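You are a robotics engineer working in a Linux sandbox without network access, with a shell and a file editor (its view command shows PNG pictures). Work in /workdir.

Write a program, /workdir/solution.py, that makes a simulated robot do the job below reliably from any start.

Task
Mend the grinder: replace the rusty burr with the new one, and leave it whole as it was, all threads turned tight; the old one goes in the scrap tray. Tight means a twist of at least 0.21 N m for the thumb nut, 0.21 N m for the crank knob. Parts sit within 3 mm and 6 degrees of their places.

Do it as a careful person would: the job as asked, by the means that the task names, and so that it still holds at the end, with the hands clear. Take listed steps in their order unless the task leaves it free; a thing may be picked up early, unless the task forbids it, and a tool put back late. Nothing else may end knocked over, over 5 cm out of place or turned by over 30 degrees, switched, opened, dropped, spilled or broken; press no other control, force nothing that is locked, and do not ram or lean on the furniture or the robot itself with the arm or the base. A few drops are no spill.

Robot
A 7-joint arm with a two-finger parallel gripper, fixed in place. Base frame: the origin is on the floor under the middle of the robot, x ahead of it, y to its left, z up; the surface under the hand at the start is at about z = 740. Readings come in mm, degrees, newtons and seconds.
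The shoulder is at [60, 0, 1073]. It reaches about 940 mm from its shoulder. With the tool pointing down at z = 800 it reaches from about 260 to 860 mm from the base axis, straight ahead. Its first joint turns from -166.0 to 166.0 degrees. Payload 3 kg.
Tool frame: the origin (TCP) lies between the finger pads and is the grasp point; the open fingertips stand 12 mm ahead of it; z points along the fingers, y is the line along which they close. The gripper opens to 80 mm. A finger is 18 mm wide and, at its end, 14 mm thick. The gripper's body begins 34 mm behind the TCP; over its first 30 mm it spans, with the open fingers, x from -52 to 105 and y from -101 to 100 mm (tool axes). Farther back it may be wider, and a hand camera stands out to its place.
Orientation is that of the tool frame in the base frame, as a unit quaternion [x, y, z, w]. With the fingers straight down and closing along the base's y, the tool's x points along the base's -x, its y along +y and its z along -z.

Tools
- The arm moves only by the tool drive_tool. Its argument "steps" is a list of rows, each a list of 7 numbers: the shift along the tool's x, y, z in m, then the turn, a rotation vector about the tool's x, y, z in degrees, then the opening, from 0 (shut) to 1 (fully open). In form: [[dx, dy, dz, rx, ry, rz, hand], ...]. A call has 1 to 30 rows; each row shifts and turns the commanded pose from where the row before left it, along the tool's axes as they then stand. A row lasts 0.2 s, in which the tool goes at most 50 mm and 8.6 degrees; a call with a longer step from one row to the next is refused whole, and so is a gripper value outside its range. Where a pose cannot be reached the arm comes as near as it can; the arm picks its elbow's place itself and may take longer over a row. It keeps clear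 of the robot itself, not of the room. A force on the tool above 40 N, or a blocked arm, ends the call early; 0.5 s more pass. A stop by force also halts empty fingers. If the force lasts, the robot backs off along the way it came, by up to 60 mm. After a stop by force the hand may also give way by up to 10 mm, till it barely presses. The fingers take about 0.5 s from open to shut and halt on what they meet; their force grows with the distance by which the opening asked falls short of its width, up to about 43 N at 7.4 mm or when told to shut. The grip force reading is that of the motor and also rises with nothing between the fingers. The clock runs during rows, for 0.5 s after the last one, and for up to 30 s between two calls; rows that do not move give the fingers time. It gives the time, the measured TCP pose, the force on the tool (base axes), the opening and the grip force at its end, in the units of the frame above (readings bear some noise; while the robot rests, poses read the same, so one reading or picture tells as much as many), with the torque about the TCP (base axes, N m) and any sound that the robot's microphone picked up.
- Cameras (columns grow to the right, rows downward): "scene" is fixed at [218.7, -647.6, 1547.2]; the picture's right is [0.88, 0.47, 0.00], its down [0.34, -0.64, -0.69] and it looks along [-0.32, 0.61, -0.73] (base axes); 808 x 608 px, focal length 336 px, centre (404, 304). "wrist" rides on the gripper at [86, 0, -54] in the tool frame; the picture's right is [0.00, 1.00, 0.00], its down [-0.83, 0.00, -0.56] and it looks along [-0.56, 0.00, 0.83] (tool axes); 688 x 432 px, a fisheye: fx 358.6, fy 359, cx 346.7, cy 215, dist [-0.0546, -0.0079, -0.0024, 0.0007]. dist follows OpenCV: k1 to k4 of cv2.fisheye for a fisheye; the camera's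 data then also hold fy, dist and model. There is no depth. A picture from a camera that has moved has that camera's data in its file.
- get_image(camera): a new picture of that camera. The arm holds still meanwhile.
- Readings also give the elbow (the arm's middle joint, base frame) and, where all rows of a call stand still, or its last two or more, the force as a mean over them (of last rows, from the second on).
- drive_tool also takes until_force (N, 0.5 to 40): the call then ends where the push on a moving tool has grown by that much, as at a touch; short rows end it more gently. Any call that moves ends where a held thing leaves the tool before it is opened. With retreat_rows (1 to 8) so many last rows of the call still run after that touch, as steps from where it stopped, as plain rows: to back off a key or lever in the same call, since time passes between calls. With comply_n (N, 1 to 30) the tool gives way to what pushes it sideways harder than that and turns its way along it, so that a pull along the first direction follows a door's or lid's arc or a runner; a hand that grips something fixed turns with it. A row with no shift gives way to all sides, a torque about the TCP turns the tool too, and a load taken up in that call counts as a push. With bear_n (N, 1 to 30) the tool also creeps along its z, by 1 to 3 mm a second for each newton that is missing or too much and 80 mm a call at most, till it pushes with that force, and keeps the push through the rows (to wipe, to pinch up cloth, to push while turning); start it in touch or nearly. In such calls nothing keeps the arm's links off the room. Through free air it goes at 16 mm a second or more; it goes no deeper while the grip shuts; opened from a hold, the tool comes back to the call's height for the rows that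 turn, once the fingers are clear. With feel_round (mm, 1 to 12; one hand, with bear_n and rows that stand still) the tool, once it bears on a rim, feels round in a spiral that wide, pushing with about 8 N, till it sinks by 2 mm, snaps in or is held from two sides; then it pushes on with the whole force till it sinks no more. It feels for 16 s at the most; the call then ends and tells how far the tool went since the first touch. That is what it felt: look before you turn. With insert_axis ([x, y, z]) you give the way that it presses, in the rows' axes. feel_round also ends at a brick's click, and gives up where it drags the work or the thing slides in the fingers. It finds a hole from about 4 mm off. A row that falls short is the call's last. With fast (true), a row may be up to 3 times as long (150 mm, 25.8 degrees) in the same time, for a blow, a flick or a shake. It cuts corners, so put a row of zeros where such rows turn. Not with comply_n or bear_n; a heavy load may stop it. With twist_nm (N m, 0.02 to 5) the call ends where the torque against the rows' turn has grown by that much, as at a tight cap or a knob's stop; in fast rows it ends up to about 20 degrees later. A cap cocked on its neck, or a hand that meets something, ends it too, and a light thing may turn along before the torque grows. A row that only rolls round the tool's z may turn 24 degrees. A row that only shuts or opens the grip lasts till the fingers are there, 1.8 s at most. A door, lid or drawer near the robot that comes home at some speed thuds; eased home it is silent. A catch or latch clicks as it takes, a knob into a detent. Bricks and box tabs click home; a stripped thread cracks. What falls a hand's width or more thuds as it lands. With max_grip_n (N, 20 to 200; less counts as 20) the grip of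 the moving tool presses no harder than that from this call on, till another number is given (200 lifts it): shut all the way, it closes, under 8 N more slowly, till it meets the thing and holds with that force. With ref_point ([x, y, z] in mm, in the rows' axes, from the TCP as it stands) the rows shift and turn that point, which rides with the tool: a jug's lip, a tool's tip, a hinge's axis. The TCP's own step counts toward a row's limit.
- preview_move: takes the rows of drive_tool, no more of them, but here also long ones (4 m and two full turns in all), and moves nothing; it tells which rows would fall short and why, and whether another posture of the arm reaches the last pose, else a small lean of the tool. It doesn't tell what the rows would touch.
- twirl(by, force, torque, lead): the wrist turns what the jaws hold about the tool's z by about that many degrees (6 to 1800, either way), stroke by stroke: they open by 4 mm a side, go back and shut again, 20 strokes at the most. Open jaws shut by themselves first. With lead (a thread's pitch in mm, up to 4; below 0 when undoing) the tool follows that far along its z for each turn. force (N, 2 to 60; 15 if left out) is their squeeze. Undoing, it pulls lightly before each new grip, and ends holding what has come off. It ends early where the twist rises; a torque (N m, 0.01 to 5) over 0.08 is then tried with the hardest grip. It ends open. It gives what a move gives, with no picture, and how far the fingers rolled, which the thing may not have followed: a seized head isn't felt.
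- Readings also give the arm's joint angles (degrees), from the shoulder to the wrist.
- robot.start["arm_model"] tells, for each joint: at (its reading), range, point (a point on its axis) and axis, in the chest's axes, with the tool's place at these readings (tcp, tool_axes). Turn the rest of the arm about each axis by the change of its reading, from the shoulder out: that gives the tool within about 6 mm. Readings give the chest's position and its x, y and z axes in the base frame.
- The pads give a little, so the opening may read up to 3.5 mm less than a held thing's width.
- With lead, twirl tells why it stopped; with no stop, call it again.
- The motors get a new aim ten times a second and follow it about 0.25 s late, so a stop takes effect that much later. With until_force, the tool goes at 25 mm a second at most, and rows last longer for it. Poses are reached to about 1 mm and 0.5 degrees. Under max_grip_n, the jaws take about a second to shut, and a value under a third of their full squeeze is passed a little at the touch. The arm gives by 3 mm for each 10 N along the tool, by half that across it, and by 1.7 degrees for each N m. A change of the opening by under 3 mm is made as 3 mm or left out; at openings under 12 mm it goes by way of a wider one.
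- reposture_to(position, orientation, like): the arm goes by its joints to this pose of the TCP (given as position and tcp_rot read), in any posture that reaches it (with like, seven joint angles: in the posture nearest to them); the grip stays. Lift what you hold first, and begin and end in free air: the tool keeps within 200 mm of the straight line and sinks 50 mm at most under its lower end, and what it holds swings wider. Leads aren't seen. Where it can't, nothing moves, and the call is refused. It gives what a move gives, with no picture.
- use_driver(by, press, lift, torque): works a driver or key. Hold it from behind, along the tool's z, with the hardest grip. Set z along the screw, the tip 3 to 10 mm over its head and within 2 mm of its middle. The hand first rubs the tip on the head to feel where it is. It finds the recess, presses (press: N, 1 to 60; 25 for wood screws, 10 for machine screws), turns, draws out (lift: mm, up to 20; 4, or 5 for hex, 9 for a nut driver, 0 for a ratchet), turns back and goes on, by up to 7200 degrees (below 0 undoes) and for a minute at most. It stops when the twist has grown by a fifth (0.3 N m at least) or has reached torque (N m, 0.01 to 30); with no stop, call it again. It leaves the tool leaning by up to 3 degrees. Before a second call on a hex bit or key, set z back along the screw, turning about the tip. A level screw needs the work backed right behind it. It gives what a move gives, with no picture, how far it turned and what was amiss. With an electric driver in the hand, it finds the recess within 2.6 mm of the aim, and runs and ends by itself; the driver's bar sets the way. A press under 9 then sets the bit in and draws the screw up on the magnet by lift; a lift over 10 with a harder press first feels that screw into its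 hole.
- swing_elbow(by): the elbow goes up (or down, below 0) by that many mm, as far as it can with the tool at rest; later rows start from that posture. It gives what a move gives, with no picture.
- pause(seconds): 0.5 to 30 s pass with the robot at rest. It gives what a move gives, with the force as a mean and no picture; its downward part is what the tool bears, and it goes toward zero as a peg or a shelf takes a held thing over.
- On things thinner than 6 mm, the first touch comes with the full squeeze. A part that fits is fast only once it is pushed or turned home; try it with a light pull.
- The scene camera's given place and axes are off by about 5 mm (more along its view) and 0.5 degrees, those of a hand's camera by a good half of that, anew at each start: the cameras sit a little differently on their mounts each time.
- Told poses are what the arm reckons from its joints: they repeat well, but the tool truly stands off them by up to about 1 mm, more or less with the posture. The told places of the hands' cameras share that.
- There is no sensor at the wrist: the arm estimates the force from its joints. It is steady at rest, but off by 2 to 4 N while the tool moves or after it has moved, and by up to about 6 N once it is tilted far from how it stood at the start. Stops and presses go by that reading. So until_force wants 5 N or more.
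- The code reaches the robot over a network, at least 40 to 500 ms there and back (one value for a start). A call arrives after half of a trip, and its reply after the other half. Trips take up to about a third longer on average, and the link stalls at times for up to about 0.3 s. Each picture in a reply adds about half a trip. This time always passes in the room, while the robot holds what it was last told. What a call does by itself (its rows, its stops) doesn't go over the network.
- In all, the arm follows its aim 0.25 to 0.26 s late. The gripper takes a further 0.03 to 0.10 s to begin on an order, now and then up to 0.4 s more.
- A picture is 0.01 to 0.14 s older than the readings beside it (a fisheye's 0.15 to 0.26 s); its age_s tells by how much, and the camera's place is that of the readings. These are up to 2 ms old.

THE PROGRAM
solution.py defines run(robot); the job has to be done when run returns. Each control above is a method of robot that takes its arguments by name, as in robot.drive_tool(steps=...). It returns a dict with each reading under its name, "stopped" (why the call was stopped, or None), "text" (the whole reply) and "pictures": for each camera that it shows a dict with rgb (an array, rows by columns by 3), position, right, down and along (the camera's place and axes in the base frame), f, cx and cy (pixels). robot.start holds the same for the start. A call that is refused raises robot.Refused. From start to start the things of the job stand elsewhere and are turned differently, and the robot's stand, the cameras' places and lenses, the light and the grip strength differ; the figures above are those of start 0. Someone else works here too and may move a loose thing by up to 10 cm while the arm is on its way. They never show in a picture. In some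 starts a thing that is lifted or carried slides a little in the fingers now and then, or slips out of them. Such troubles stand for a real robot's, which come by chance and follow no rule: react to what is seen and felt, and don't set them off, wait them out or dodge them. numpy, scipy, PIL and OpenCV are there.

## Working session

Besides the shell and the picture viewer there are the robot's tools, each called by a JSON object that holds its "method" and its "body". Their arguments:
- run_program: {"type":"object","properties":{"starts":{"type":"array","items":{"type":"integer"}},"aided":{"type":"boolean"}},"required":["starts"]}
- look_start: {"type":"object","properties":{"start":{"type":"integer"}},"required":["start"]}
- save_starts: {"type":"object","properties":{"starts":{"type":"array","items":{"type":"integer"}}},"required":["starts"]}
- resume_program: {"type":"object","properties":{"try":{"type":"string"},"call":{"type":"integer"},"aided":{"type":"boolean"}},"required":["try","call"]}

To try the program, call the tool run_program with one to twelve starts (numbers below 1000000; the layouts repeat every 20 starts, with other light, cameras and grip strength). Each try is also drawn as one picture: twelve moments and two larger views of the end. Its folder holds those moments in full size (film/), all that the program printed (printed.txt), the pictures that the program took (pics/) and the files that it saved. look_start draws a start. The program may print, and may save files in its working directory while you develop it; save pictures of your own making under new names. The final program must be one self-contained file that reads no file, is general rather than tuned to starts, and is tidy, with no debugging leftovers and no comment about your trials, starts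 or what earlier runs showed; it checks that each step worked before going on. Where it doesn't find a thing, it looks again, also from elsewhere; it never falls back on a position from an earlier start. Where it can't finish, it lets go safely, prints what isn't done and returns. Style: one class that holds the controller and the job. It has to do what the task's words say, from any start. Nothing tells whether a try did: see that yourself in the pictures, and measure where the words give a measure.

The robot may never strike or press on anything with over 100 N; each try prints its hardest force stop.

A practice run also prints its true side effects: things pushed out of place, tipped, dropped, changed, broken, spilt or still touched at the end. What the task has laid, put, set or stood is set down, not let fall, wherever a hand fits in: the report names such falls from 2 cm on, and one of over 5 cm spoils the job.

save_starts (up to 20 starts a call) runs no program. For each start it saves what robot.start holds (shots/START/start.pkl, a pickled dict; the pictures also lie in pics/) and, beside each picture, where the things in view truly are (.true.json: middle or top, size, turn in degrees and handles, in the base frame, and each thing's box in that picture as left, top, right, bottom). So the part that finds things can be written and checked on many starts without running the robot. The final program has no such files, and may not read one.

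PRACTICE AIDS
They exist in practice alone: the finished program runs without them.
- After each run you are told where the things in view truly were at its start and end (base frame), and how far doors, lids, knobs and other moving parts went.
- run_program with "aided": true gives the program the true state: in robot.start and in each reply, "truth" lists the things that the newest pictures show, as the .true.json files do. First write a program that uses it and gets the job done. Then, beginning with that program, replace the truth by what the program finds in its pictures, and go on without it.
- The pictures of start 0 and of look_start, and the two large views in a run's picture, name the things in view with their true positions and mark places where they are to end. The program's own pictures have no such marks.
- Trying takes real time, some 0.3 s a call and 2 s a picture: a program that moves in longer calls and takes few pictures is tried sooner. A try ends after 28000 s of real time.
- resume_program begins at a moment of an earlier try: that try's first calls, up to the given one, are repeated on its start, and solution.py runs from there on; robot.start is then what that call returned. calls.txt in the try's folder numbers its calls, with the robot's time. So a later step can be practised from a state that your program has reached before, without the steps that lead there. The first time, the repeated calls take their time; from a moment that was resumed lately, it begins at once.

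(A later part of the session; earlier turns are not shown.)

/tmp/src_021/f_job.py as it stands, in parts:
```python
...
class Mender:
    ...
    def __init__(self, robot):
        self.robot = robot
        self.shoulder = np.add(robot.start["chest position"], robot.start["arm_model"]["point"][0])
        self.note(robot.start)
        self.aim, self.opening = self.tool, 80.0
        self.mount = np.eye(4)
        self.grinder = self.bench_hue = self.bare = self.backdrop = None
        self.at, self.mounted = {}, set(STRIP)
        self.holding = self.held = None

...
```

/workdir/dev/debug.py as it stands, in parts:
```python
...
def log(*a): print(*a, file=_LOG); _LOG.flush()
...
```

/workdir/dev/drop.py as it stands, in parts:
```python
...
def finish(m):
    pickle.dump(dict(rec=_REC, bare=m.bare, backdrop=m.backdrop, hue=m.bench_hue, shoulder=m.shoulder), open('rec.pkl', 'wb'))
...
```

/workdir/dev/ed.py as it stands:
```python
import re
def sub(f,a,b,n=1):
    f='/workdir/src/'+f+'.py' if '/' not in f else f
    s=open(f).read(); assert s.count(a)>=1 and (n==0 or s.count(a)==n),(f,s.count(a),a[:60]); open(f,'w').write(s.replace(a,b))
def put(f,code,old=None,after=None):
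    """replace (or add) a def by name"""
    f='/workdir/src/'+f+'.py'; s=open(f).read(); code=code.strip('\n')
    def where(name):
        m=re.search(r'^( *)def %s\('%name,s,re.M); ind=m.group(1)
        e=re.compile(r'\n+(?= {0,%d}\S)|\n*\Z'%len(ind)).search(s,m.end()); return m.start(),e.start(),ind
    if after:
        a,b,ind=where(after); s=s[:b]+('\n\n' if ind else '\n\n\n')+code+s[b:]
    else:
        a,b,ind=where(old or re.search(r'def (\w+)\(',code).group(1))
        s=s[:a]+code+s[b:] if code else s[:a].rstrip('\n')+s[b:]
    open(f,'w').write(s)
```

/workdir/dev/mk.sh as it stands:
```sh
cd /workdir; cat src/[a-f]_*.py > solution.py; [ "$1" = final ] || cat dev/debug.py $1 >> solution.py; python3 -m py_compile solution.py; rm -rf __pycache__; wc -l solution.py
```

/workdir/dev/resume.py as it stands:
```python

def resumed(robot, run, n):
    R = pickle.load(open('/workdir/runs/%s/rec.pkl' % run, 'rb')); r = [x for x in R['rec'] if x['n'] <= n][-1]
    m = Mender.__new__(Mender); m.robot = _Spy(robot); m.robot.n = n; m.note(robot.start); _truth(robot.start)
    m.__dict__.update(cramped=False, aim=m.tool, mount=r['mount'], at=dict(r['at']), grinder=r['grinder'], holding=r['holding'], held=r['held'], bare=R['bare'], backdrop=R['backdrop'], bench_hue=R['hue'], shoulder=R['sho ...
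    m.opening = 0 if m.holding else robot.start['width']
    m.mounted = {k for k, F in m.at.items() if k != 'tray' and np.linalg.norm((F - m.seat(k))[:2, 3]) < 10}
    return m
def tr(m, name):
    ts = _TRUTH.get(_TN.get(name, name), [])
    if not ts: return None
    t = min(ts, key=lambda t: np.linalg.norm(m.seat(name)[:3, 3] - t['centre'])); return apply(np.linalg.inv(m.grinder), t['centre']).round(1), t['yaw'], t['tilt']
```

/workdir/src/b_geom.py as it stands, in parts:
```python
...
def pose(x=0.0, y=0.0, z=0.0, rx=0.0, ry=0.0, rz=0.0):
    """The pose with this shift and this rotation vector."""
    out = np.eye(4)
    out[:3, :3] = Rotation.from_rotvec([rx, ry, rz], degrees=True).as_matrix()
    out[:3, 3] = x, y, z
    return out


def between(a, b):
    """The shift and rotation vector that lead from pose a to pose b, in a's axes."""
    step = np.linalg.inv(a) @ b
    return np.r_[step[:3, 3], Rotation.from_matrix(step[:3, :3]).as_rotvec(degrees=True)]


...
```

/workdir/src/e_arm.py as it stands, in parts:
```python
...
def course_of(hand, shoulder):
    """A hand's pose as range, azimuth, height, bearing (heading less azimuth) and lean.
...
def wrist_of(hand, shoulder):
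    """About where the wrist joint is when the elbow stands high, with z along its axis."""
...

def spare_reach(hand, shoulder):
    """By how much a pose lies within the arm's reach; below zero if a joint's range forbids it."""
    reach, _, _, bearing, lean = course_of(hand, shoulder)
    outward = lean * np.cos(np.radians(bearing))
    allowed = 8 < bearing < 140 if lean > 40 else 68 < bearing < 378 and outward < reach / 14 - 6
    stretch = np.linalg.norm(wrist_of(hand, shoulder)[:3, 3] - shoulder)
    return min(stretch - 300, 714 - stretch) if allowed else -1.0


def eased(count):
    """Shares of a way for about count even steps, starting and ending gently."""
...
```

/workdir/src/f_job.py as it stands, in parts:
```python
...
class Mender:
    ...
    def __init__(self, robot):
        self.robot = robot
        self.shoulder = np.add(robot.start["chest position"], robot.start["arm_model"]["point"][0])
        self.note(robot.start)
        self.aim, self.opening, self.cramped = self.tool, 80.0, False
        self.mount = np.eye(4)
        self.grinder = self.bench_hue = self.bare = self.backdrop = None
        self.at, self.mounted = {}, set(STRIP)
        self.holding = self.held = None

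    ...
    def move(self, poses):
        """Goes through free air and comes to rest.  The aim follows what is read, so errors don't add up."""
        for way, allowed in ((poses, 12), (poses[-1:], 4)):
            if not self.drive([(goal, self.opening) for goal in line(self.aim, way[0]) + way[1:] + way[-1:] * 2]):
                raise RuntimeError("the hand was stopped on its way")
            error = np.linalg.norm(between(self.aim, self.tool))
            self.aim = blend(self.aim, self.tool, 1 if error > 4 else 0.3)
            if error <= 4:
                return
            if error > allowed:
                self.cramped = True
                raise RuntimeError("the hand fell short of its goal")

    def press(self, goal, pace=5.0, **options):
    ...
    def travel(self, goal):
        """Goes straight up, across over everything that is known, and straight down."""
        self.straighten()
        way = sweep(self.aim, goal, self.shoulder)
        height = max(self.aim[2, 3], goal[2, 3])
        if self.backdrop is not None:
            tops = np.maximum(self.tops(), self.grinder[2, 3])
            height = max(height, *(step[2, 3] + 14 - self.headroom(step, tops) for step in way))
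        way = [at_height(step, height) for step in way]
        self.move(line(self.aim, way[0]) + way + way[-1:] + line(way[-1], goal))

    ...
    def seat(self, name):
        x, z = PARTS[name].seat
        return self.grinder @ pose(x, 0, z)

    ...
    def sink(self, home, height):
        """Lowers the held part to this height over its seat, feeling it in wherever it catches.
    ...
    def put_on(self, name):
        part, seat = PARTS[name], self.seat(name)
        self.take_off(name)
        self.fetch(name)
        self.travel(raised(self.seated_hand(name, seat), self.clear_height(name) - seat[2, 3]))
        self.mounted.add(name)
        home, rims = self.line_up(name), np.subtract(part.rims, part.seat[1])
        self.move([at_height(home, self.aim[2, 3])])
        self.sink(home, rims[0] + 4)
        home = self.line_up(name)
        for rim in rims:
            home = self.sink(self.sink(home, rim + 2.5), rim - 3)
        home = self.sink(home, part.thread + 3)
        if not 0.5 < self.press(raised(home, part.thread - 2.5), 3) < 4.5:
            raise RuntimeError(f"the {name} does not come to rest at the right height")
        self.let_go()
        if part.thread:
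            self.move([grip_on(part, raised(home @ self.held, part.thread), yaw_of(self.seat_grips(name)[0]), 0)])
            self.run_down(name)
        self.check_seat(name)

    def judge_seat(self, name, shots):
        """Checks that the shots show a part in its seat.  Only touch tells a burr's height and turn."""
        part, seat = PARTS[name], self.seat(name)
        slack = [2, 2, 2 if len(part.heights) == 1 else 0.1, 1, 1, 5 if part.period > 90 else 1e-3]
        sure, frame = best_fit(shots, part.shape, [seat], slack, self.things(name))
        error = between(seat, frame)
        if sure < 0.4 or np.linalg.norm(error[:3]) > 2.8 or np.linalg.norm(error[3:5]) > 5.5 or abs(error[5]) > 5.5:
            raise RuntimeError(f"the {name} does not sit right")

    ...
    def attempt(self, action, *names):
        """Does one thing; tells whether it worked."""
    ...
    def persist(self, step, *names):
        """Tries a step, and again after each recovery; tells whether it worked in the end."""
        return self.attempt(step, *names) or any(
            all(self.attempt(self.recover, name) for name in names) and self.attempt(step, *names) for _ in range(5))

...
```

```bash
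cd /workdir && cat > /tmp/e.py <<'E'
exec(open('dev/ed.py').read())
put('e_arm','''
def spare_reach(hand, shoulder):
    """By how much a pose lies within the arm's reach; below zero if a joint's range forbids it."""
    reach, _, _, bearing, lean = course_of(hand, shoulder)
    outward, sideways = lean * np.cos(np.radians(bearing)), lean * np.sin(np.radians(bearing))
    last_joint_free = 68 < bearing < 378 and 68 < bearing + sideways * 660 / reach < 386
    allowed = 8 < bearing < 140 if lean > 40 else last_joint_free and outward < reach / 14 - 6
    stretch = np.linalg.norm(wrist_of(hand, shoulder)[:3, 3] - shoulder)
    return min(stretch - 300, 714 - stretch) if allowed else -1.0
''')
import re
f='/workdir/src/f_job.py'; s=open(f).read()
s=re.sub(r'spare_reach\((h|hand|view @ pose\(x=-45\)), self\.shoulder\)',r'self.leeway(\1)',s); open(f,'w').write(s)
put('f_job','''
    def leeway(self, hand):
        """By how much a pose lies within reach; below zero if the hand has twice fallen short of one like it."""
        course = course_of(hand, self.shoulder)
        misses = sum((abs(course - missed) < (60, 20, 150, 20, 7)).all() for missed in self.missed)
        return -1.0 if misses > 1 else spare_reach(hand, self.shoulder)
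''',after='headroom')
sub('f_job','''        self.aim, self.opening, self.cramped = self.tool, 80.0, False
''','''        self.aim, self.opening = self.tool, 80.0
        self.cramped, self.missed = False, []
''')
sub('f_job','''                self.cramped = True
''','''                self.cramped = True
                self.missed.append(course_of(poses[-1], self.shoulder))
''')
sub('f_job','''        error = between(seat, frame)
        if sure < 0.4 or np.linalg.norm(error[:3]) > 2.8 or np.linalg.norm(error[3:5]) > 5.5 or abs(error[5]) > 5.5:
''','''        x, y, z, rx, ry, rz = between(seat, frame)
        if sure < 0.4 or np.hypot(x, y) > 3 or abs(z) > 4 or max(np.hypot(rx, ry), abs(rz)) > 5.5:
''')
sub('f_job','''        """Checks that the shots show a part in its seat.  Only touch tells a burr's height and turn."""
''','''        """Checks that the shots show a part in its seat.

        They tell heights only roughly, and not a burr's turn; those are felt as the part goes on.
        """
''')
sub('f_job','self.sink(home, part.thread + 3)','self.sink(home, part.thread + 2)')
sub('/workdir/dev/resume.py','cramped=False,','cramped=False, missed=[],')
E
python3 /tmp/e.py; grep -n 'leeway\|spare_reach' src/f_job.py
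cat > /tmp/x.py <<'E'
def run(robot):
    m=resumed(robot,'042_start93',376)
    m.at['left nut']=pose(-105,517,745)
    m.mounted={'new burr','ring','hopper'}
    ok=m.attempt(m.recover,'left nut')
    log('recover',ok)
    log('put',m.persist(m.put_on,'left nut'))
    finish(m)
E
sh dev/mk.sh "dev/resume.py dev/drop.py /tmp/x.py"
```

```text
148:    def leeway(self, hand):
152:        return -1.0 if misses > 1 else spare_reach(hand, self.shoulder)
408:        return min(hands, key=lambda h: (self.leeway(h) < 0, max(shift @ pad_axes(h)[:3, 0], 9)))
415:        rooms = [min(self.leeway(hand), self.headroom(hand, tops, part.opening), 15) for hand in hands]
422:        if tilt_of(hand) > 175 and self.leeway(view @ pose(x=-45)) > 15:
498:                    and min(self.leeway(h) for h in hands) > 55
737:            if self.leeway(hand) > 5 and self.headroom(hand, tops, PARTS[self.holding].opening) > 4:
790:            if self.leeway(hand) > 10 and self.headroom(hand, tops, opening) > 0:
1638 solution.py
```

{"method": "resume_program", "body": {"try": "042_start93", "call": 376}}

```text
start 93: the program ran to its end; ended at 1362 s after 79 calls; force stops 0; side effects: none; picture: runs/043_start93/film.png
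truly, at the start (base frame, mm): new burr middle [230.0, 820.0, 755.0], turned 149.0 degrees; ring burr middle [200.0, 678.0, 787.0], turned 0.0 degrees; grinder hopper middle [200.0, 678.0, 822.0], turned 0.0 degrees; bearing bridge middle [200.0, 678.0, 854.0], turned 0.0 degrees; grinder crank middle [200.0, 718.0, 890.0], turned 0.0 degrees; thumb nut middle [134.0, 678.0, 814.0], turned 0.0 degrees; thumb nut middle [266.0, 678.0, 814.0], turned 0.0 degrees; crank knob middle [200.0, 678.0, 884.0], turned 0.0 degrees; rusty burr middle [200.0, 678.0, 793.0], turned 0.0 degrees; scrap tray top [-3.0, 724.0, 744.0], turned -51.0 degrees
truly, at the end (base frame, mm): ring burr middle [200.0, 678.0, 787.0], turned -3.0 degrees; grinder hopper middle [200.0, 679.0, 822.0], turned 0.0 degrees; bearing bridge middle [340.0, 539.0, 749.0], turned -16.0 degrees; grinder crank middle [79.0, 465.0, 768.0], turned 30.0 degrees; thumb nut middle [134.0, 678.0, 814.0], turned 132.0 degrees; thumb nut middle [381.0, 638.0, 747.0], turned 13.0 degrees; crank knob middle [220.0, 519.0, 750.0], turned -7.0 degrees; rusty burr middle [439.0, 458.0, 755.0], turned 7.0 degrees; scrap tray top [-3.0, 724.0, 744.0], turned -51.0 degrees; scrap tray middle [-3.0, 724.0, 752.0], turned 39.0 degrees; leaflet middle [186.0, 1022.0, 873.0], turned 1.0 degrees
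```

```bash
cd /workdir && cut -c1-170 runs/043_start93/log.txt; sh dev/mk.sh; cp -r src dev/bak/src_044
```

```text
== recover left nut #376 t=0 cpu=1
== hunt left nut #377 t=1112 cpu=1
  spot left nut True [0.79 0.79 0.79 0.79 0.79 0.42] 
== rescue left nut #386 t=1138 cpu=11
  #389 press -0.5 [0.24 0.23] [0.0, -0.2, 1.2] 
  #394 press 0.0 [-0.04  0.26] [-0.5, -0.5, 0.2] foot 3.4
  #394 let_go 25.3 [543. 107. 756.  90.  52.] tilt 27
  #400 swing [87.6, 1.4, 19.3, 114.0, -0.5, 64.8, -99.8]
  spot left nut True [0.89 0.89 0.89 0.58 0.57 0.57] 
recover True
== persist put_on left nut #404 t=1200 cpu=21
  #406 confirm left nut True [0.76 0.76 0.75] [-296. -158.   -0.] 
  #408 press 0.7 [-0.04  0.39] [0.7, 0.0, 2.6] 
  #410 confirm left nut True [0.84 0.84 0.84] [-296. -159.    0.] 
  #412 closed 26.8 44.4 [543. 107. 756.  73.   0.] [112.  33.  -5. 126.   7.  21. 102.]
  #414 hold [-0.   0.6 -0.2  0. ] 0.74 w 26.8 
  #416 press -0.2 [-0.39 -0.33] [-0.3, -0.6, 0.4] foot 81.8
  #417 hold [-0.   0.2 -0.1  0. ] 0.74 w 26.8 
  #418 press 0.1 [-0.28 -0.3 ] [0.1, 0.2, 0.9] foot 80.6
  #419 press 0.4 [ 0.62 -0.5 ] [2.4, 1.0, 2.4] foot 75.4
  #420 press -0.5 [0.52 0.  ] [3.6, 0.0, 1.2] foot 73.5
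  #421 press 3.1 [0.82 0.  ] [2.9, -1.2, 7.3] foot 72.6
  #455 seat left nut 0.83 [ 0.1  0.1  1.2  0.  -0.6 -0. ] 
put True
1579 solution.py
```

{"method": "run_program", "body": {"starts": [101,103,104,105,109,114,116,119,113,106,133,110]}}

```text
start 101: the program ran to its end; ended at 1457 s after 607 calls; force stops 0; side effects: none; picture: runs/044_start101/film.png
truly, at the start (base frame, mm): new burr middle [329.0, -315.0, 755.0], turned 147.0 degrees; ring burr middle [373.0, -444.0, 787.0], turned -135.0 degrees; grinder hopper middle [373.0, -444.0, 822.0], turned -135.0 degrees; bearing bridge middle [373.0, -444.0, 854.0], turned -135.0 degrees; grinder crank middle [401.0, -472.0, 890.0], turned -135.0 degrees; thumb nut middle [420.0, -397.0, 814.0], turned -135.0 degrees; thumb nut middle [327.0, -491.0, 814.0], turned -135.0 degrees; crank knob middle [373.0, -444.0, 884.0], turned -135.0 degrees; scrap tray top [491.0, -238.0, 744.0], turned 112.0 degrees
truly, at the end (base frame, mm): new burr middle [373.0, -444.0, 793.0], turned -45.0 degrees; ring burr middle [374.0, -445.0, 787.0], turned -134.0 degrees; grinder hopper middle [374.0, -444.0, 823.0], turned -135.0 degrees; bearing bridge middle [374.0, -445.0, 854.0], turned -136.0 degrees; grinder crank middle [400.0, -473.0, 890.0], turned -138.0 degrees; thumb nut middle [420.0, -397.0, 814.0], turned 66.0 degrees; thumb nut middle [327.0, -491.0, 814.0], turned 166.0 degrees; crank knob middle [373.0, -444.0, 884.0], turned -70.0 degrees; rusty burr middle [493.0, -238.0, 759.0], turned 119.0 degrees; scrap tray top [492.0, -238.0, 744.0], turned 112.0 degrees; scrap tray middle [492.0, -238.0, 752.0], turned -158.0 degrees; leaflet middle [666.0, -614.0, 873.0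], turned -126.0 degrees
The grinder is mended.

start 103: the program ran to its end; ended at 1608 s after 637 calls; force stops 0; side effects: none; picture: runs/044_start103/film.png
truly, at the start (base frame, mm): new burr middle [673.0, 205.0, 755.0], turned 9.0 degrees; ring burr middle [585.0, 373.0, 787.0], turned -45.0 degrees; grinder hopper middle [585.0, 373.0, 822.0], turned -45.0 degrees; bearing bridge middle [586.0, 373.0, 854.0], turned -45.0 degrees; grinder crank middle [613.0, 401.0, 890.0], turned -45.0 degrees; thumb nut middle [539.0, 420.0, 814.0], turned -45.0 degrees; thumb nut middle [632.0, 327.0, 814.0], turned -45.0 degrees; crank knob middle [585.0, 373.0, 884.0], turned -45.0 degrees; scrap tray top [645.0, 526.0, 744.0], turned -60.0 degrees
truly, at the end (base frame, mm): new burr middle [585.0, 373.0, 793.0], turned -46.0 degrees; ring burr middle [586.0, 374.0, 787.0], turned -45.0 degrees; grinder hopper middle [586.0, 374.0, 823.0], turned -45.0 degrees; bearing bridge middle [586.0, 374.0, 854.0], turned -46.0 degrees; grinder crank middle [614.0, 400.0, 890.0], turned -47.0 degrees; thumb nut middle [539.0, 420.0, 814.0], turned 170.0 degrees; thumb nut middle [632.0, 327.0, 814.0], turned 113.0 degrees; crank knob middle [585.0, 373.0, 884.0], turned 152.0 degrees; rusty burr middle [646.0, 526.0, 759.0], turned -78.0 degrees; scrap tray top [645.0, 526.0, 744.0], turned -60.0 degrees; scrap tray middle [645.0, 526.0, 752.0], turned 30.0 degrees; leaflet middle [832.0, 629.0, 873.0], turned -45.0 degrees
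Trouble: the new burr slipped out of the fingers.
The grinder is mended.

start 104: the program ran to its end; ended at 1809 s after 674 calls; force stops 0; side effects: none; picture: runs/044_start104/film.png
truly, at the start (base frame, mm): new burr middle [761.0, 347.0, 755.0], turned 138.0 degrees; ring burr middle [585.0, 303.0, 787.0], turned -45.0 degrees; grinder hopper middle [585.0, 303.0, 822.0], turned -45.0 degrees; bearing bridge middle [585.0, 303.0, 854.0], turned -45.0 degrees; grinder crank middle [613.0, 331.0, 890.0], turned -45.0 degrees; thumb nut middle [539.0, 349.0, 814.0], turned -45.0 degrees; thumb nut middle [632.0, 256.0, 814.0], turned -45.0 degrees; crank knob middle [585.0, 303.0, 884.0], turned -45.0 degrees; scrap tray top [434.0, 441.0, 744.0], turned -171.0 degrees; scrap tray middle [434.0, 441.0, 752.0], turned -81.0 degrees
truly, at the end (base frame, mm): new burr middle [586.0, 303.0, 793.0], turned -136.0 degrees; ring burr middle [585.0, 303.0, 787.0], turned -46.0 degrees; grinder hopper middle [586.0, 303.0, 822.0], turned -45.0 degrees; bearing bridge middle [586.0, 303.0, 854.0], turned 133.0 degrees; grinder crank middle [614.0, 330.0, 890.0], turned -48.0 degrees; thumb nut middle [539.0, 349.0, 814.0], turned 67.0 degrees; thumb nut middle [632.0, 256.0, 814.0], turned 128.0 degrees; crank knob middle [585.0, 303.0, 884.0], turned 113.0 degrees; rusty burr middle [435.0, 442.0, 759.0], turned -58.0 degrees; scrap tray top [434.0, 441.0, 744.0], turned -171.0 degrees; scrap tray middle [434.0, 441.0, 752.0], turned -81.0 degrees; leaflet middle [820.0, 537.0, 873.0], turned -52.0 degrees
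Trouble: the new burr slipped out of the fingers.
The grinder is mended.

start 105: the program ran to its end; ended at 1417 s after 579 calls; force stops 0; side effects: none; picture: runs/044_start105/film.png
truly, at the start (base frame, mm): new burr middle [392.0, -187.0, 755.0], turned 34.0 degrees; ring burr middle [578.0, -100.0, 787.0], turned -90.0 degrees; grinder hopper middle [578.0, -100.0, 822.0], turned -90.0 degrees; bearing bridge middle [578.0, -100.0, 854.0], turned -90.0 degrees; grinder crank middle [617.0, -100.0, 890.0], turned -90.0 degrees; thumb nut middle [578.0, -34.0, 814.0], turned -90.0 degrees; thumb nut middle [578.0, -166.0, 814.0], turned -90.0 degrees; crank knob middle [578.0, -100.0, 884.0], turned -90.0 degrees; scrap tray top [552.0, 211.0, 744.0], turned -167.0 degrees
truly, at the end (base frame, mm): new burr middle [578.0, -100.0, 793.0], turned 0.0 degrees; ring burr middle [579.0, -100.0, 787.0], turned -90.0 degrees; grinder hopper middle [579.0, -101.0, 823.0], turned -90.0 degrees; bearing bridge middle [578.0, -101.0, 854.0], turned -90.0 degrees; grinder crank middle [618.0, -102.0, 890.0], turned -92.0 degrees; thumb nut middle [578.0, -34.0, 814.0], turned 149.0 degrees; thumb nut middle [578.0, -166.0, 814.0], turned 49.0 degrees; crank knob middle [578.0, -100.0, 884.0], turned 83.0 degrees; rusty burr middle [552.0, 211.0, 759.0], turned -80.0 degrees; scrap tray top [552.0, 211.0, 744.0], turned -167.0 degrees; leaflet middle [869.0, 39.0, 873.0], turned -93.0 degrees; scrap tray middle [552.0, 211.0, 752.0], turned -77.0 degrees
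The grinder is mended.

start 109: the program ran to its end; ended at 1695 s after 627 calls; force stops 0; side effects: none; picture: runs/044_start109/film.png
truly, at the start (base frame, mm): new burr middle [341.0, 651.0, 755.0], turned 160.0 degrees; ring burr middle [200.0, 578.0, 787.0], turned 0.0 degrees; grinder hopper middle [200.0, 578.0, 822.0], turned 0.0 degrees; bearing bridge middle [200.0, 578.0, 854.0], turned 0.0 degrees; grinder crank middle [200.0, 617.0, 890.0], turned 0.0 degrees; thumb nut middle [134.0, 578.0, 814.0], turned 0.0 degrees; thumb nut middle [266.0, 578.0, 814.0], turned 0.0 degrees; crank knob middle [200.0, 578.0, 884.0], turned 0.0 degrees; rusty burr middle [200.0, 578.0, 793.0], turned 0.0 degrees; scrap tray top [21.0, 649.0, 744.0], turned -115.0 degrees
truly, at the end (base frame, mm): new burr middle [200.0, 578.0, 793.0], turned 90.0 degrees; ring burr middle [200.0, 579.0, 787.0], turned 0.0 degrees; grinder hopper middle [200.0, 579.0, 823.0], turned 0.0 degrees; bearing bridge middle [200.0, 579.0, 854.0], turned -1.0 degrees; grinder crank middle [202.0, 618.0, 890.0], turned -3.0 degrees; thumb nut middle [134.0, 578.0, 814.0], turned -144.0 degrees; thumb nut middle [266.0, 578.0, 813.0], turned 100.0 degrees; crank knob middle [200.0, 578.0, 884.0], turned -167.0 degrees; rusty burr middle [21.0, 651.0, 759.0], turned -73.0 degrees; scrap tray top [21.0, 649.0, 744.0], turned -115.0 degrees; scrap tray middle [21.0, 649.0, 752.0], turned -25.0 degrees; leaflet middle [83.0, 886.0, 873.0], turned -3.0 degrees
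Trouble: the right nut slipped out of the fingers.
The grinder is mended.

start 114: the program ran to its end; ended at 1464 s after 606 calls; force stops 1, the hardest at 40 N; side effects: none; picture: runs/044_start114/film.png
truly, at the start (base frame, mm): new burr middle [511.0, 553.0, 755.0], turned -108.0 degrees; ring burr middle [550.0, 409.0, 787.0], turned -45.0 degrees; grinder hopper middle [550.0, 409.0, 822.0], turned -45.0 degrees; bearing bridge middle [550.0, 409.0, 854.0], turned -45.0 degrees; grinder crank middle [578.0, 437.0, 890.0], turned -45.0 degrees; thumb nut middle [503.0, 455.0, 814.0], turned -45.0 degrees; thumb nut middle [597.0, 362.0, 814.0], turned -45.0 degrees; crank knob middle [550.0, 409.0, 884.0], turned -45.0 degrees; rusty burr middle [550.0, 409.0, 793.0], turned -45.0 degrees; scrap tray top [269.0, 518.0, 744.0], turned -168.0 degrees
truly, at the end (base frame, mm): new burr middle [550.0, 409.0, 793.0], turned 135.0 degrees; ring burr middle [549.0, 409.0, 787.0], turned -41.0 degrees; grinder hopper middle [550.0, 409.0, 822.0], turned -45.0 degrees; bearing bridge middle [551.0, 409.0, 854.0], turned -46.0 degrees; grinder crank middle [579.0, 436.0, 890.0], turned -47.0 degrees; thumb nut middle [503.0, 455.0, 814.0], turned -163.0 degrees; thumb nut middle [597.0, 362.0, 814.0], turned 174.0 degrees; crank knob middle [550.0, 409.0, 884.0], turned 170.0 degrees; rusty burr middle [268.0, 520.0, 759.0], turned -145.0 degrees; scrap tray top [269.0, 518.0, 744.0], turned -168.0 degrees; leaflet middle [737.0, 671.0, 873.0], turned -36.0 degrees; scrap tray middle [269.0, 518.0, 752.0], turned -78.0 degrees
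Trouble: the new burr is not where it was.
The grinder is mended.

start 116: the program ran to its end; ended at 1519 s after 601 calls; force stops 0; side effects: none; picture: runs/044_start116/film.png
truly, at the start (base frame, mm): new burr middle [719.0, 386.0, 755.0], turned -63.0 degrees; ring burr middle [515.0, 515.0, 787.0], turned -45.0 degrees; grinder hopper middle [515.0, 515.0, 822.0], turned -45.0 degrees; bearing bridge middle [515.0, 515.0, 854.0], turned -45.0 degrees; grinder crank middle [543.0, 543.0, 890.0], turned -45.0 degrees; thumb nut middle [468.0, 561.0, 814.0], turned -45.0 degrees; thumb nut middle [561.0, 468.0, 814.0], turned -45.0 degrees; crank knob middle [515.0, 515.0, 884.0], turned -45.0 degrees; scrap tray top [388.0, 619.0, 744.0], turned 138.0 degrees
truly, at the end (base frame, mm): new burr middle [515.0, 515.0, 793.0], turned -136.0 degrees; ring burr middle [515.0, 515.0, 787.0], turned -44.0 degrees; grinder hopper middle [515.0, 514.0, 823.0], turned -45.0 degrees; bearing bridge middle [515.0, 515.0, 854.0], turned -46.0 degrees; grinder crank middle [543.0, 542.0, 890.0], turned -46.0 degrees; thumb nut middle [468.0, 561.0, 814.0], turned 54.0 degrees; thumb nut middle [561.0, 468.0, 814.0], turned 176.0 degrees; crank knob middle [515.0, 515.0, 884.0], turned 159.0 degrees; rusty burr middle [389.0, 619.0, 759.0], turned -86.0 degrees; scrap tray top [388.0, 619.0, 744.0], turned 138.0 degrees; scrap tray middle [388.0, 619.0, 752.0], turned -132.0 degrees; leaflet middle [824.0, 665.0, 873.0], turned -39.0 degrees
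The grinder is mended.

start 119: the program ran to its end; ended at 1450 s after 569 calls; force stops 0; side effects: none; picture: runs/044_start119/film.png
truly, at the start (base frame, mm): new burr middle [635.0, -363.0, 755.0], turned 127.0 degrees; ring burr middle [578.0, -150.0, 787.0], turned -90.0 degrees; grinder hopper middle [578.0, -150.0, 822.0], turned -90.0 degrees; bearing bridge middle [578.0, -150.0, 854.0], turned -90.0 degrees; grinder crank middle [618.0, -150.0, 890.0], turned -90.0 degrees; thumb nut middle [578.0, -84.0, 814.0], turned -90.0 degrees; thumb nut middle [578.0, -216.0, 814.0], turned -90.0 degrees; crank knob middle [578.0, -150.0, 884.0], turned -90.0 degrees; scrap tray top [596.0, 126.0, 744.0], turned -146.0 degrees
truly, at the end (base frame, mm): new burr middle [578.0, -150.0, 793.0], turned 90.0 degrees; ring burr middle [579.0, -150.0, 787.0], turned -90.0 degrees; grinder hopper middle [578.0, -151.0, 822.0], turned -90.0 degrees; bearing bridge middle [579.0, -150.0, 854.0], turned -91.0 degrees; grinder crank middle [617.0, -151.0, 890.0], turned -92.0 degrees; thumb nut middle [578.0, -84.0, 814.0], turned -127.0 degrees; thumb nut middle [578.0, -216.0, 814.0], turned 76.0 degrees; crank knob middle [578.0, -150.0, 884.0], turned -141.0 degrees; rusty burr middle [598.0, 126.0, 759.0], turned -107.0 degrees; scrap tray top [596.0, 126.0, 744.0], turned -146.0 degrees; leaflet middle [885.0, -103.0, 873.0], turned -79.0 degrees; scrap tray middle [596.0, 126.0, 752.0], turned -56.0 degrees
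The grinder is mended.

start 113: the program ran to its end; ended at 18 s after 16 calls; force stops 0; side effects: none; picture: runs/044_start113/film.png
truly, at the start (base frame, mm): new burr middle [230.0, 820.0, 755.0], turned 149.0 degrees; ring burr middle [200.0, 678.0, 787.0], turned 0.0 degrees; grinder hopper middle [200.0, 678.0, 822.0], turned 0.0 degrees; bearing bridge middle [200.0, 678.0, 854.0], turned 0.0 degrees; grinder crank middle [200.0, 718.0, 890.0], turned 0.0 degrees; thumb nut middle [134.0, 678.0, 814.0], turned 0.0 degrees; thumb nut middle [266.0, 678.0, 814.0], turned 0.0 degrees; crank knob middle [200.0, 678.0, 884.0], turned 0.0 degrees; scrap tray top [-3.0, 724.0, 744.0], turned -51.0 degrees
truly, at the end (base frame, mm): new burr middle [230.0, 820.0, 755.0], turned 149.0 degrees; ring burr middle [200.0, 678.0, 787.0], turned 0.0 degrees; grinder hopper middle [200.0, 678.0, 822.0], turned 0.0 degrees; bearing bridge middle [200.0, 678.0, 854.0], turned 0.0 degrees; grinder crank middle [200.0, 718.0, 890.0], turned 0.0 degrees; thumb nut middle [134.0, 678.0, 814.0], turned 0.0 degrees; thumb nut middle [266.0, 678.0, 814.0], turned 0.0 degrees; crank knob middle [200.0, 678.0, 884.0], turned 0.0 degrees; scrap tray top [-3.0, 724.0, 744.0], turned -51.0 degrees
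Trouble: it found no way there; nothing moved.
Trouble: it found no way there; nothing moved.
Trouble: it found no way there; nothing moved.
Trouble: it found no way there; nothing moved.
Trouble: it found no way there; nothing moved.
Trouble: it found no way there; nothing moved.
Not done: survey, take off the knob, take off the crank, take off the bridge, take off the right nut, take off the left nut, take off the hopper, take off the ring, take off the rusty burr, put on the new burr, put on the ring, put on the hopper, put on the left nut, put on the right nut, tighten the right nut, tighten the left nut, tighten the right nut, put on the bridge, put on the crank, put on the knob, tighten the knob, scrap the rusty burr, look over.

start 106: the program ran to its end; ended at 1478 s after 587 calls; force stops 0; side effects: none; picture: runs/044_start106/film.png
truly, at the start (base frame, mm): new burr middle [715.0, 515.0, 755.0], turned -6.0 degrees; ring burr middle [585.0, 444.0, 787.0], turned -45.0 degrees; grinder hopper middle [585.0, 444.0, 822.0], turned -45.0 degrees; bearing bridge middle [585.0, 444.0, 854.0], turned -45.0 degrees; grinder crank middle [613.0, 472.0, 890.0], turned -45.0 degrees; thumb nut middle [539.0, 491.0, 814.0], turned -45.0 degrees; thumb nut middle [632.0, 398.0, 814.0], turned -45.0 degrees; crank knob middle [585.0, 444.0, 884.0], turned -45.0 degrees; scrap tray top [332.0, 605.0, 744.0], turned -144.0 degrees
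truly, at the end (base frame, mm): new burr middle [585.0, 444.0, 793.0], turned -135.0 degrees; ring burr middle [585.0, 445.0, 787.0], turned -45.0 degrees; grinder hopper middle [585.0, 444.0, 822.0], turned -45.0 degrees; bearing bridge middle [586.0, 444.0, 854.0], turned -47.0 degrees; grinder crank middle [614.0, 471.0, 890.0], turned -47.0 degrees; thumb nut middle [539.0, 491.0, 814.0], turned -162.0 degrees; thumb nut middle [632.0, 398.0, 814.0], turned 94.0 degrees; crank knob middle [585.0, 444.0, 884.0], turned 172.0 degrees; rusty burr middle [332.0, 607.0, 759.0], turned -129.0 degrees; scrap tray top [333.0, 605.0, 744.0], turned -144.0 degrees; leaflet middle [733.0, 749.0, 873.0], turned -43.0 degrees; scrap tray middle [333.0, 605.0, 752.0], turned -54.0 degrees
The grinder is mended.

start 133: the program ran to its end; ended at 15 s after 16 calls; force stops 0; side effects: none; picture: runs/044_start133/film.png
truly, at the start (base frame, mm): new burr middle [231.0, 820.0, 755.0], turned 149.0 degrees; ring burr middle [200.0, 678.0, 787.0], turned 0.0 degrees; grinder hopper middle [200.0, 678.0, 822.0], turned 0.0 degrees; bearing bridge middle [200.0, 678.0, 854.0], turned 0.0 degrees; grinder crank middle [200.0, 717.0, 890.0], turned 0.0 degrees; thumb nut middle [134.0, 678.0, 814.0], turned 0.0 degrees; thumb nut middle [266.0, 678.0, 814.0], turned 0.0 degrees; crank knob middle [200.0, 678.0, 884.0], turned 0.0 degrees; rusty burr middle [200.0, 678.0, 793.0], turned 0.0 degrees; scrap tray top [-3.0, 724.0, 744.0], turned -51.0 degrees
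truly, at the end (base frame, mm): new burr middle [231.0, 820.0, 755.0], turned 149.0 degrees; ring burr middle [200.0, 678.0, 787.0], turned 0.0 degrees; grinder hopper middle [200.0, 678.0, 822.0], turned 0.0 degrees; bearing bridge middle [200.0, 678.0, 854.0], turned 0.0 degrees; grinder crank middle [200.0, 717.0, 890.0], turned 0.0 degrees; thumb nut middle [134.0, 678.0, 814.0], turned 0.0 degrees; thumb nut middle [266.0, 678.0, 814.0], turned 0.0 degrees; crank knob middle [200.0, 678.0, 884.0], turned 0.0 degrees; rusty burr middle [200.0, 678.0, 793.0], turned 0.0 degrees; scrap tray top [-3.0, 724.0, 744.0], turned -51.0 degrees
Trouble: it found no way there; nothing moved.
Trouble: it found no way there; nothing moved.
Trouble: it found no way there; nothing moved.
Trouble: it found no way there; nothing moved.
Trouble: it found no way there; nothing moved.
Trouble: it found no way there; nothing moved.
Not done: survey, take off the knob, take off the crank, take off the bridge, take off the right nut, take off the left nut, take off the hopper, take off the ring, take off the rusty burr, put on the new burr, put on the ring, put on the hopper, put on the left nut, put on the right nut, tighten the right nut, tighten the left nut, tighten the right nut, put on the bridge, put on the crank, put on the knob, tighten the knob, scrap the rusty burr, look over.

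start 110: the program ran to its end; ended at 1468 s after 596 calls; force stops 0; side effects: none; picture: runs/044_start110/film.png
truly, at the start (base frame, mm): new burr middle [681.0, 277.0, 755.0], turned -116.0 degrees; ring burr middle [515.0, 373.0, 787.0], turned -45.0 degrees; grinder hopper middle [515.0, 373.0, 822.0], turned -45.0 degrees; bearing bridge middle [515.0, 373.0, 854.0], turned -45.0 degrees; grinder crank middle [543.0, 401.0, 890.0], turned -45.0 degrees; thumb nut middle [468.0, 420.0, 814.0], turned -45.0 degrees; thumb nut middle [561.0, 327.0, 814.0], turned -45.0 degrees; crank knob middle [515.0, 373.0, 884.0], turned -45.0 degrees; scrap tray top [259.0, 545.0, 744.0], turned -134.0 degrees
truly, at the end (base frame, mm): new burr middle [515.0, 373.0, 793.0], turned 136.0 degrees; ring burr middle [515.0, 374.0, 787.0], turned -45.0 degrees; grinder hopper middle [514.0, 374.0, 822.0], turned -45.0 degrees; bearing bridge middle [515.0, 374.0, 854.0], turned -46.0 degrees; grinder crank middle [544.0, 400.0, 890.0], turned -48.0 degrees; thumb nut middle [468.0, 420.0, 814.0], turned -170.0 degrees; thumb nut middle [561.0, 327.0, 814.0], turned 140.0 degrees; crank knob middle [515.0, 373.0, 884.0], turned 138.0 degrees; rusty burr middle [260.0, 550.0, 759.0], turned -156.0 degrees; scrap tray top [259.0, 546.0, 744.0], turned -134.0 degrees; leaflet middle [720.0, 629.0, 873.0], turned -54.0 degrees; scrap tray middle [259.0, 546.0, 752.0], turned -44.0 degrees
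The grinder is mended.
```

```bash
cd /workdir && for k in 113 133; do cat runs/044_start$k/joints.txt; cut -c1-200 runs/044_start$k/log.txt | head -4; done; head -14 runs/042_start93/joints.txt; grep -n -B12 -A14 'above 40\|40 N' runs/044_start114/log.txt | cut -c1-260
```

```text
1 drive_tool [ 46. -44.  59. 129.  37.  80. -31.] [-122.  -87. 1330.] [-165.  390. 1120.] [-1.4, -0.2, 1.5] 80.0
3 drive_tool [ 46. -44.  62. 132.  39.  76. -31.] [-123.  -87. 1329.] [-166.  390. 1090.] [-2.0, -0.6, 0.7] 80.0
5 drive_tool [ 46. -44.  62. 132.  39.  76. -31.] [-123.  -87. 1329.] [-165.  390. 1091.] [-2.0, -0.5, 0.6] 80.0
7 drive_tool [ 46. -44.  62. 132.  39.  76. -31.] [-123.  -87. 1329.] [-165.  390. 1091.] [-2.0, -0.5, 0.6] 80.0
9 drive_tool [ 46. -44.  62. 132.  39.  76. -31.] [-123.  -87. 1329.] [-165.  390. 1091.] [-2.1, -0.5, 0.5] 80.0
11 drive_tool [ 46. -44.  62. 132.  39.  76. -31.] [-123.  -87. 1329.] [-165.  390. 1091.] [-2.1, -0.5, 0.6] 80.0
13 drive_tool [ 46. -44.  62. 132.  39.  76. -31.] [-123.  -87. 1329.] [-165.  390. 1091.] [-2.0, -0.6, 0.5] 80.0
15 drive_tool [ 46. -44.  62. 132.  39.  76. -31.] [-123.  -87. 1329.] [-165.  390. 1091.] [-2.0, -0.5, 0.6] 80.0
16 drive_tool [ 46. -44.  62. 132.  39.  76. -31.] [-123.  -87. 1329.] [-165.  390. 1091.] [-2.0, -0.4, 0.7] 80.0
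== persist survey #0 t=0 cpu=1
!! Trouble: it found no way there; nothing moved.
!! Trouble: it found no way there; nothing moved.
!! Trouble: it found no way there; nothing moved.
1 drive_tool [ 39. -50.  61. 128.  42.  84. -34.] [-153.  -80. 1308.] [-148.  399. 1120.] [0.5, -0.3, -0.6] 80.0
3 drive_tool [ 39. -50.  64. 131.  44.  80. -35.] [-154.  -80. 1306.] [-148.  399. 1090.] [0.4, 1.1, 1.2] 80.0
5 drive_tool [ 39. -50.  64. 131.  44.  80. -35.] [-155.  -80. 1306.] [-148.  399. 1090.] [0.3, 1.0, 1.2] 80.0
7 drive_tool [ 39. -50.  64. 131.  44.  80. -35.] [-155.  -80. 1306.] [-148.  399. 1090.] [0.3, 1.1, 1.0] 80.0
9 drive_tool [ 39. -50.  64. 131.  44.  80. -35.] [-155.  -80. 1306.] [-148.  399. 1090.] [0.3, 1.0, 1.1] 80.0
11 drive_tool [ 39. -50.  64. 131.  44.  80. -35.] [-155.  -80. 1306.] [-148.  399. 1090.] [0.3, 1.0, 1.1] 80.0
13 drive_tool [ 39. -50.  64. 131.  44.  80. -35.] [-155.  -80. 1306.] [-148.  399. 1090.] [0.3, 1.1, 1.1] 80.0
15 drive_tool [ 39. -50.  64. 131.  44.  80. -35.] [-155.  -80. 1306.] [-148.  399. 1090.] [0.2, 1.0, 1.1] 80.0
16 drive_tool [ 39. -50.  64. 131.  44.  80. -35.] [-155.  -80. 1306.] [-148.  399. 1090.] [0.3, 1.1, 1.1] 80.0
== persist survey #0 t=0 cpu=1
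!! Trouble: it found no way there; nothing moved.
!! Trouble: it found no way there; nothing moved.
!! Trouble: it found no way there; nothing moved.
1 drive_tool [ 43. -19.  -3. 132.  -1.  67.   1.] [  45.  -20. 1399.] [ 408.  286. 1120.] [-2.8, -0.1, -0.4] 80.1
3 drive_tool [ 59.  -8.  14. 126.   2.  62. -18.] [  60.   39. 1397.] [ 204.  481. 1081.] [0.9, 0.0, -0.1] 80.1
5 drive_tool [  63.   14.   15.   99.   -4.   68. -100.] [ 111.  147. 1360.] [ 206.  610. 1081.] [0.0, -0.9, -0.4] 80.1
7 drive_tool [  59.   30.   22.   90.  -12.   62. -170.] [ 148.  209. 1308.] [206. 671. 990.] [-0.4, 0.9, 1.9] 80.1
9 drive_tool [  67.   34.   10.   87.   -6.   59. -102.] [ 143.  232. 1288.] [246. 681. 956.] [-0.1, 0.8, 0.3] 80.1
11 drive_tool [ 87.  32.  -2.  93. -40.  60. -73.] [  76.  235. 1299.] [206. 681. 966.] [1.1, 0.6, 0.6] 80.1
13 drive_tool [ 81.  26.  -5. 101.   2.  54. -14.] [  98.  207. 1323.] [205. 640. 956.] [-0.8, -0.1, 0.9] 80.1
15 drive_tool [ 95.  32. -17.  91.  11.  58.  75.] [  62.  237. 1298.] [166. 681. 956.] [0.3, -0.7, 0.1] 80.1
17 drive_tool [73. 40. -6. 77. 37. 80. 57.] [ 144.  253. 1261.] [206. 681. 966.] [-0.2, 0.2, -0.4] 80.1
19 drive_tool [ 89.  14. -14.  99.   3.  67.  75.] [  82.  153. 1361.] [ 205.  610. 1081.] [0.4, 0.6, 0.6] 80.1
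21 drive_tool [ 85.  35. -13.  88.   8.  58.  70.] [  99.  245. 1286.] [244. 678. 943.] [0.3, 0.6, 0.9] 44.0
23 drive_tool [ 89.  35. -13.  92.   9.  54.  73.] [  82.  248. 1284.] [200. 678. 916.] [-0.4, 0.5, 1.1] 44.0
24 drive_tool [ 89.  38. -13.  92.  10.  51.  73.] [  83.  256. 1274.] [200. 678. 889.] [-0.1, -0.7, 0.4] 44.0
25 drive_tool [ 89.  38. -13.  92.  10.  51.  73.] [  83.  256. 1274.] [200. 678. 889.] [-0.1, -0.6, 0.4] 44.0
208-  #537 press 0.0 [-0.12  0.2 ] [-0.8, -1.3, 1.1] foot 145.0
209-  #538 press -0.4 [0.18 0.  ] [-0.6, -1.0, 1.2] foot 142.6
210-  #539 press 2.4 [0.28 0.  ] [-1.6, -2.1, 4.7] foot 140.9
211-  #551 seat knob 0.74 [-0.6  0.5  1.3  0.6  0.9  0. ] 
212-== persist tighten knob #551 t=1342 cpu=94
213-  #555 press 0.5 [-0.4  -0.04] [-0.3, 0.4, 1.8] 
214-  #577 seat knob 0.70 [-0.9 -0.1  0.7  0.6  0.9 -0. ] 
215-  twists knob 60(0.48) 60(0.18) 60(0.14) 60(0.54) 8*(0.18) 4*(0.17) 10*(0.11) 10*(0.08) 18*(0.08)
216-== persist scrap rusty burr #577 t=1400 cpu=94
217-  #582 confirm rusty burr True [0.88 0.88 0.88 0.88 0.88 0.88 0.89 0.88 0.88] [ 99. 161.   0.] 
218-  #584 press -0.6 [-0.01  1.17] [-0.2, 1.8, 0.0] 
219-  #586 confirm rusty burr True [0.85 0.85 0.86 0.86 0.85 0.85 0.86 0.86 0.76] [ 99. 160.   0.] 
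220:  #588 STOPPED stopped in row 1: the force on the tool passed its limit at 40 N (the readings are from after the stop); the commanded pose is now the measured one [-1.6, 1.3, 0.0] 23.7 [732.7, 453.5, 772.9]
221-  #588 closed 23.7 40.0 [811.  34. 773. 249. -27.] [ 14.  77.  32.  49.  -6.  52. -78.]
222-  #593 hold [ 0.   0.2 -0.3  0. ] 0.62 w 23.4 
223-  #595 press 2.0 [ 0.64 -0.28] [-1.4, -0.5, 5.2] foot 4.0
224-  #598 confirm rusty burr True [0.82 0.83 0.84 0.84 0.83 0.84 0.83 0.84 0.84] [-277. -121.    4.] 
225-== persist look_over #598 t=1443 cpu=97
226-  #604 seat hopper 0.52 [-0.8  0.  -0.2  0.   0.2  0.1] 
227-  #604 seat left nut 0.74 [-0.2 -0.1  1.7 -0.  -1.3 -0. ] 
228-  #604 seat right nut 0.80 [0.3 0.3 1.5 0.  1.5 0. ] 
229-  #604 seat bridge 0.79 [-0.2  0.6  0.3  0.3  0.1 -0.5] 
230-  #604 seat crank 0.61 [-0.  -1.  -1.   0.4 -0.7 -2.3] 
231-  #604 seat knob 0.78 [ 0.   0.  -0.4 -0.1  0.5 -0. ] 
232-!! The grinder is mended.
233-END #606 t=1464 cpu=98
```

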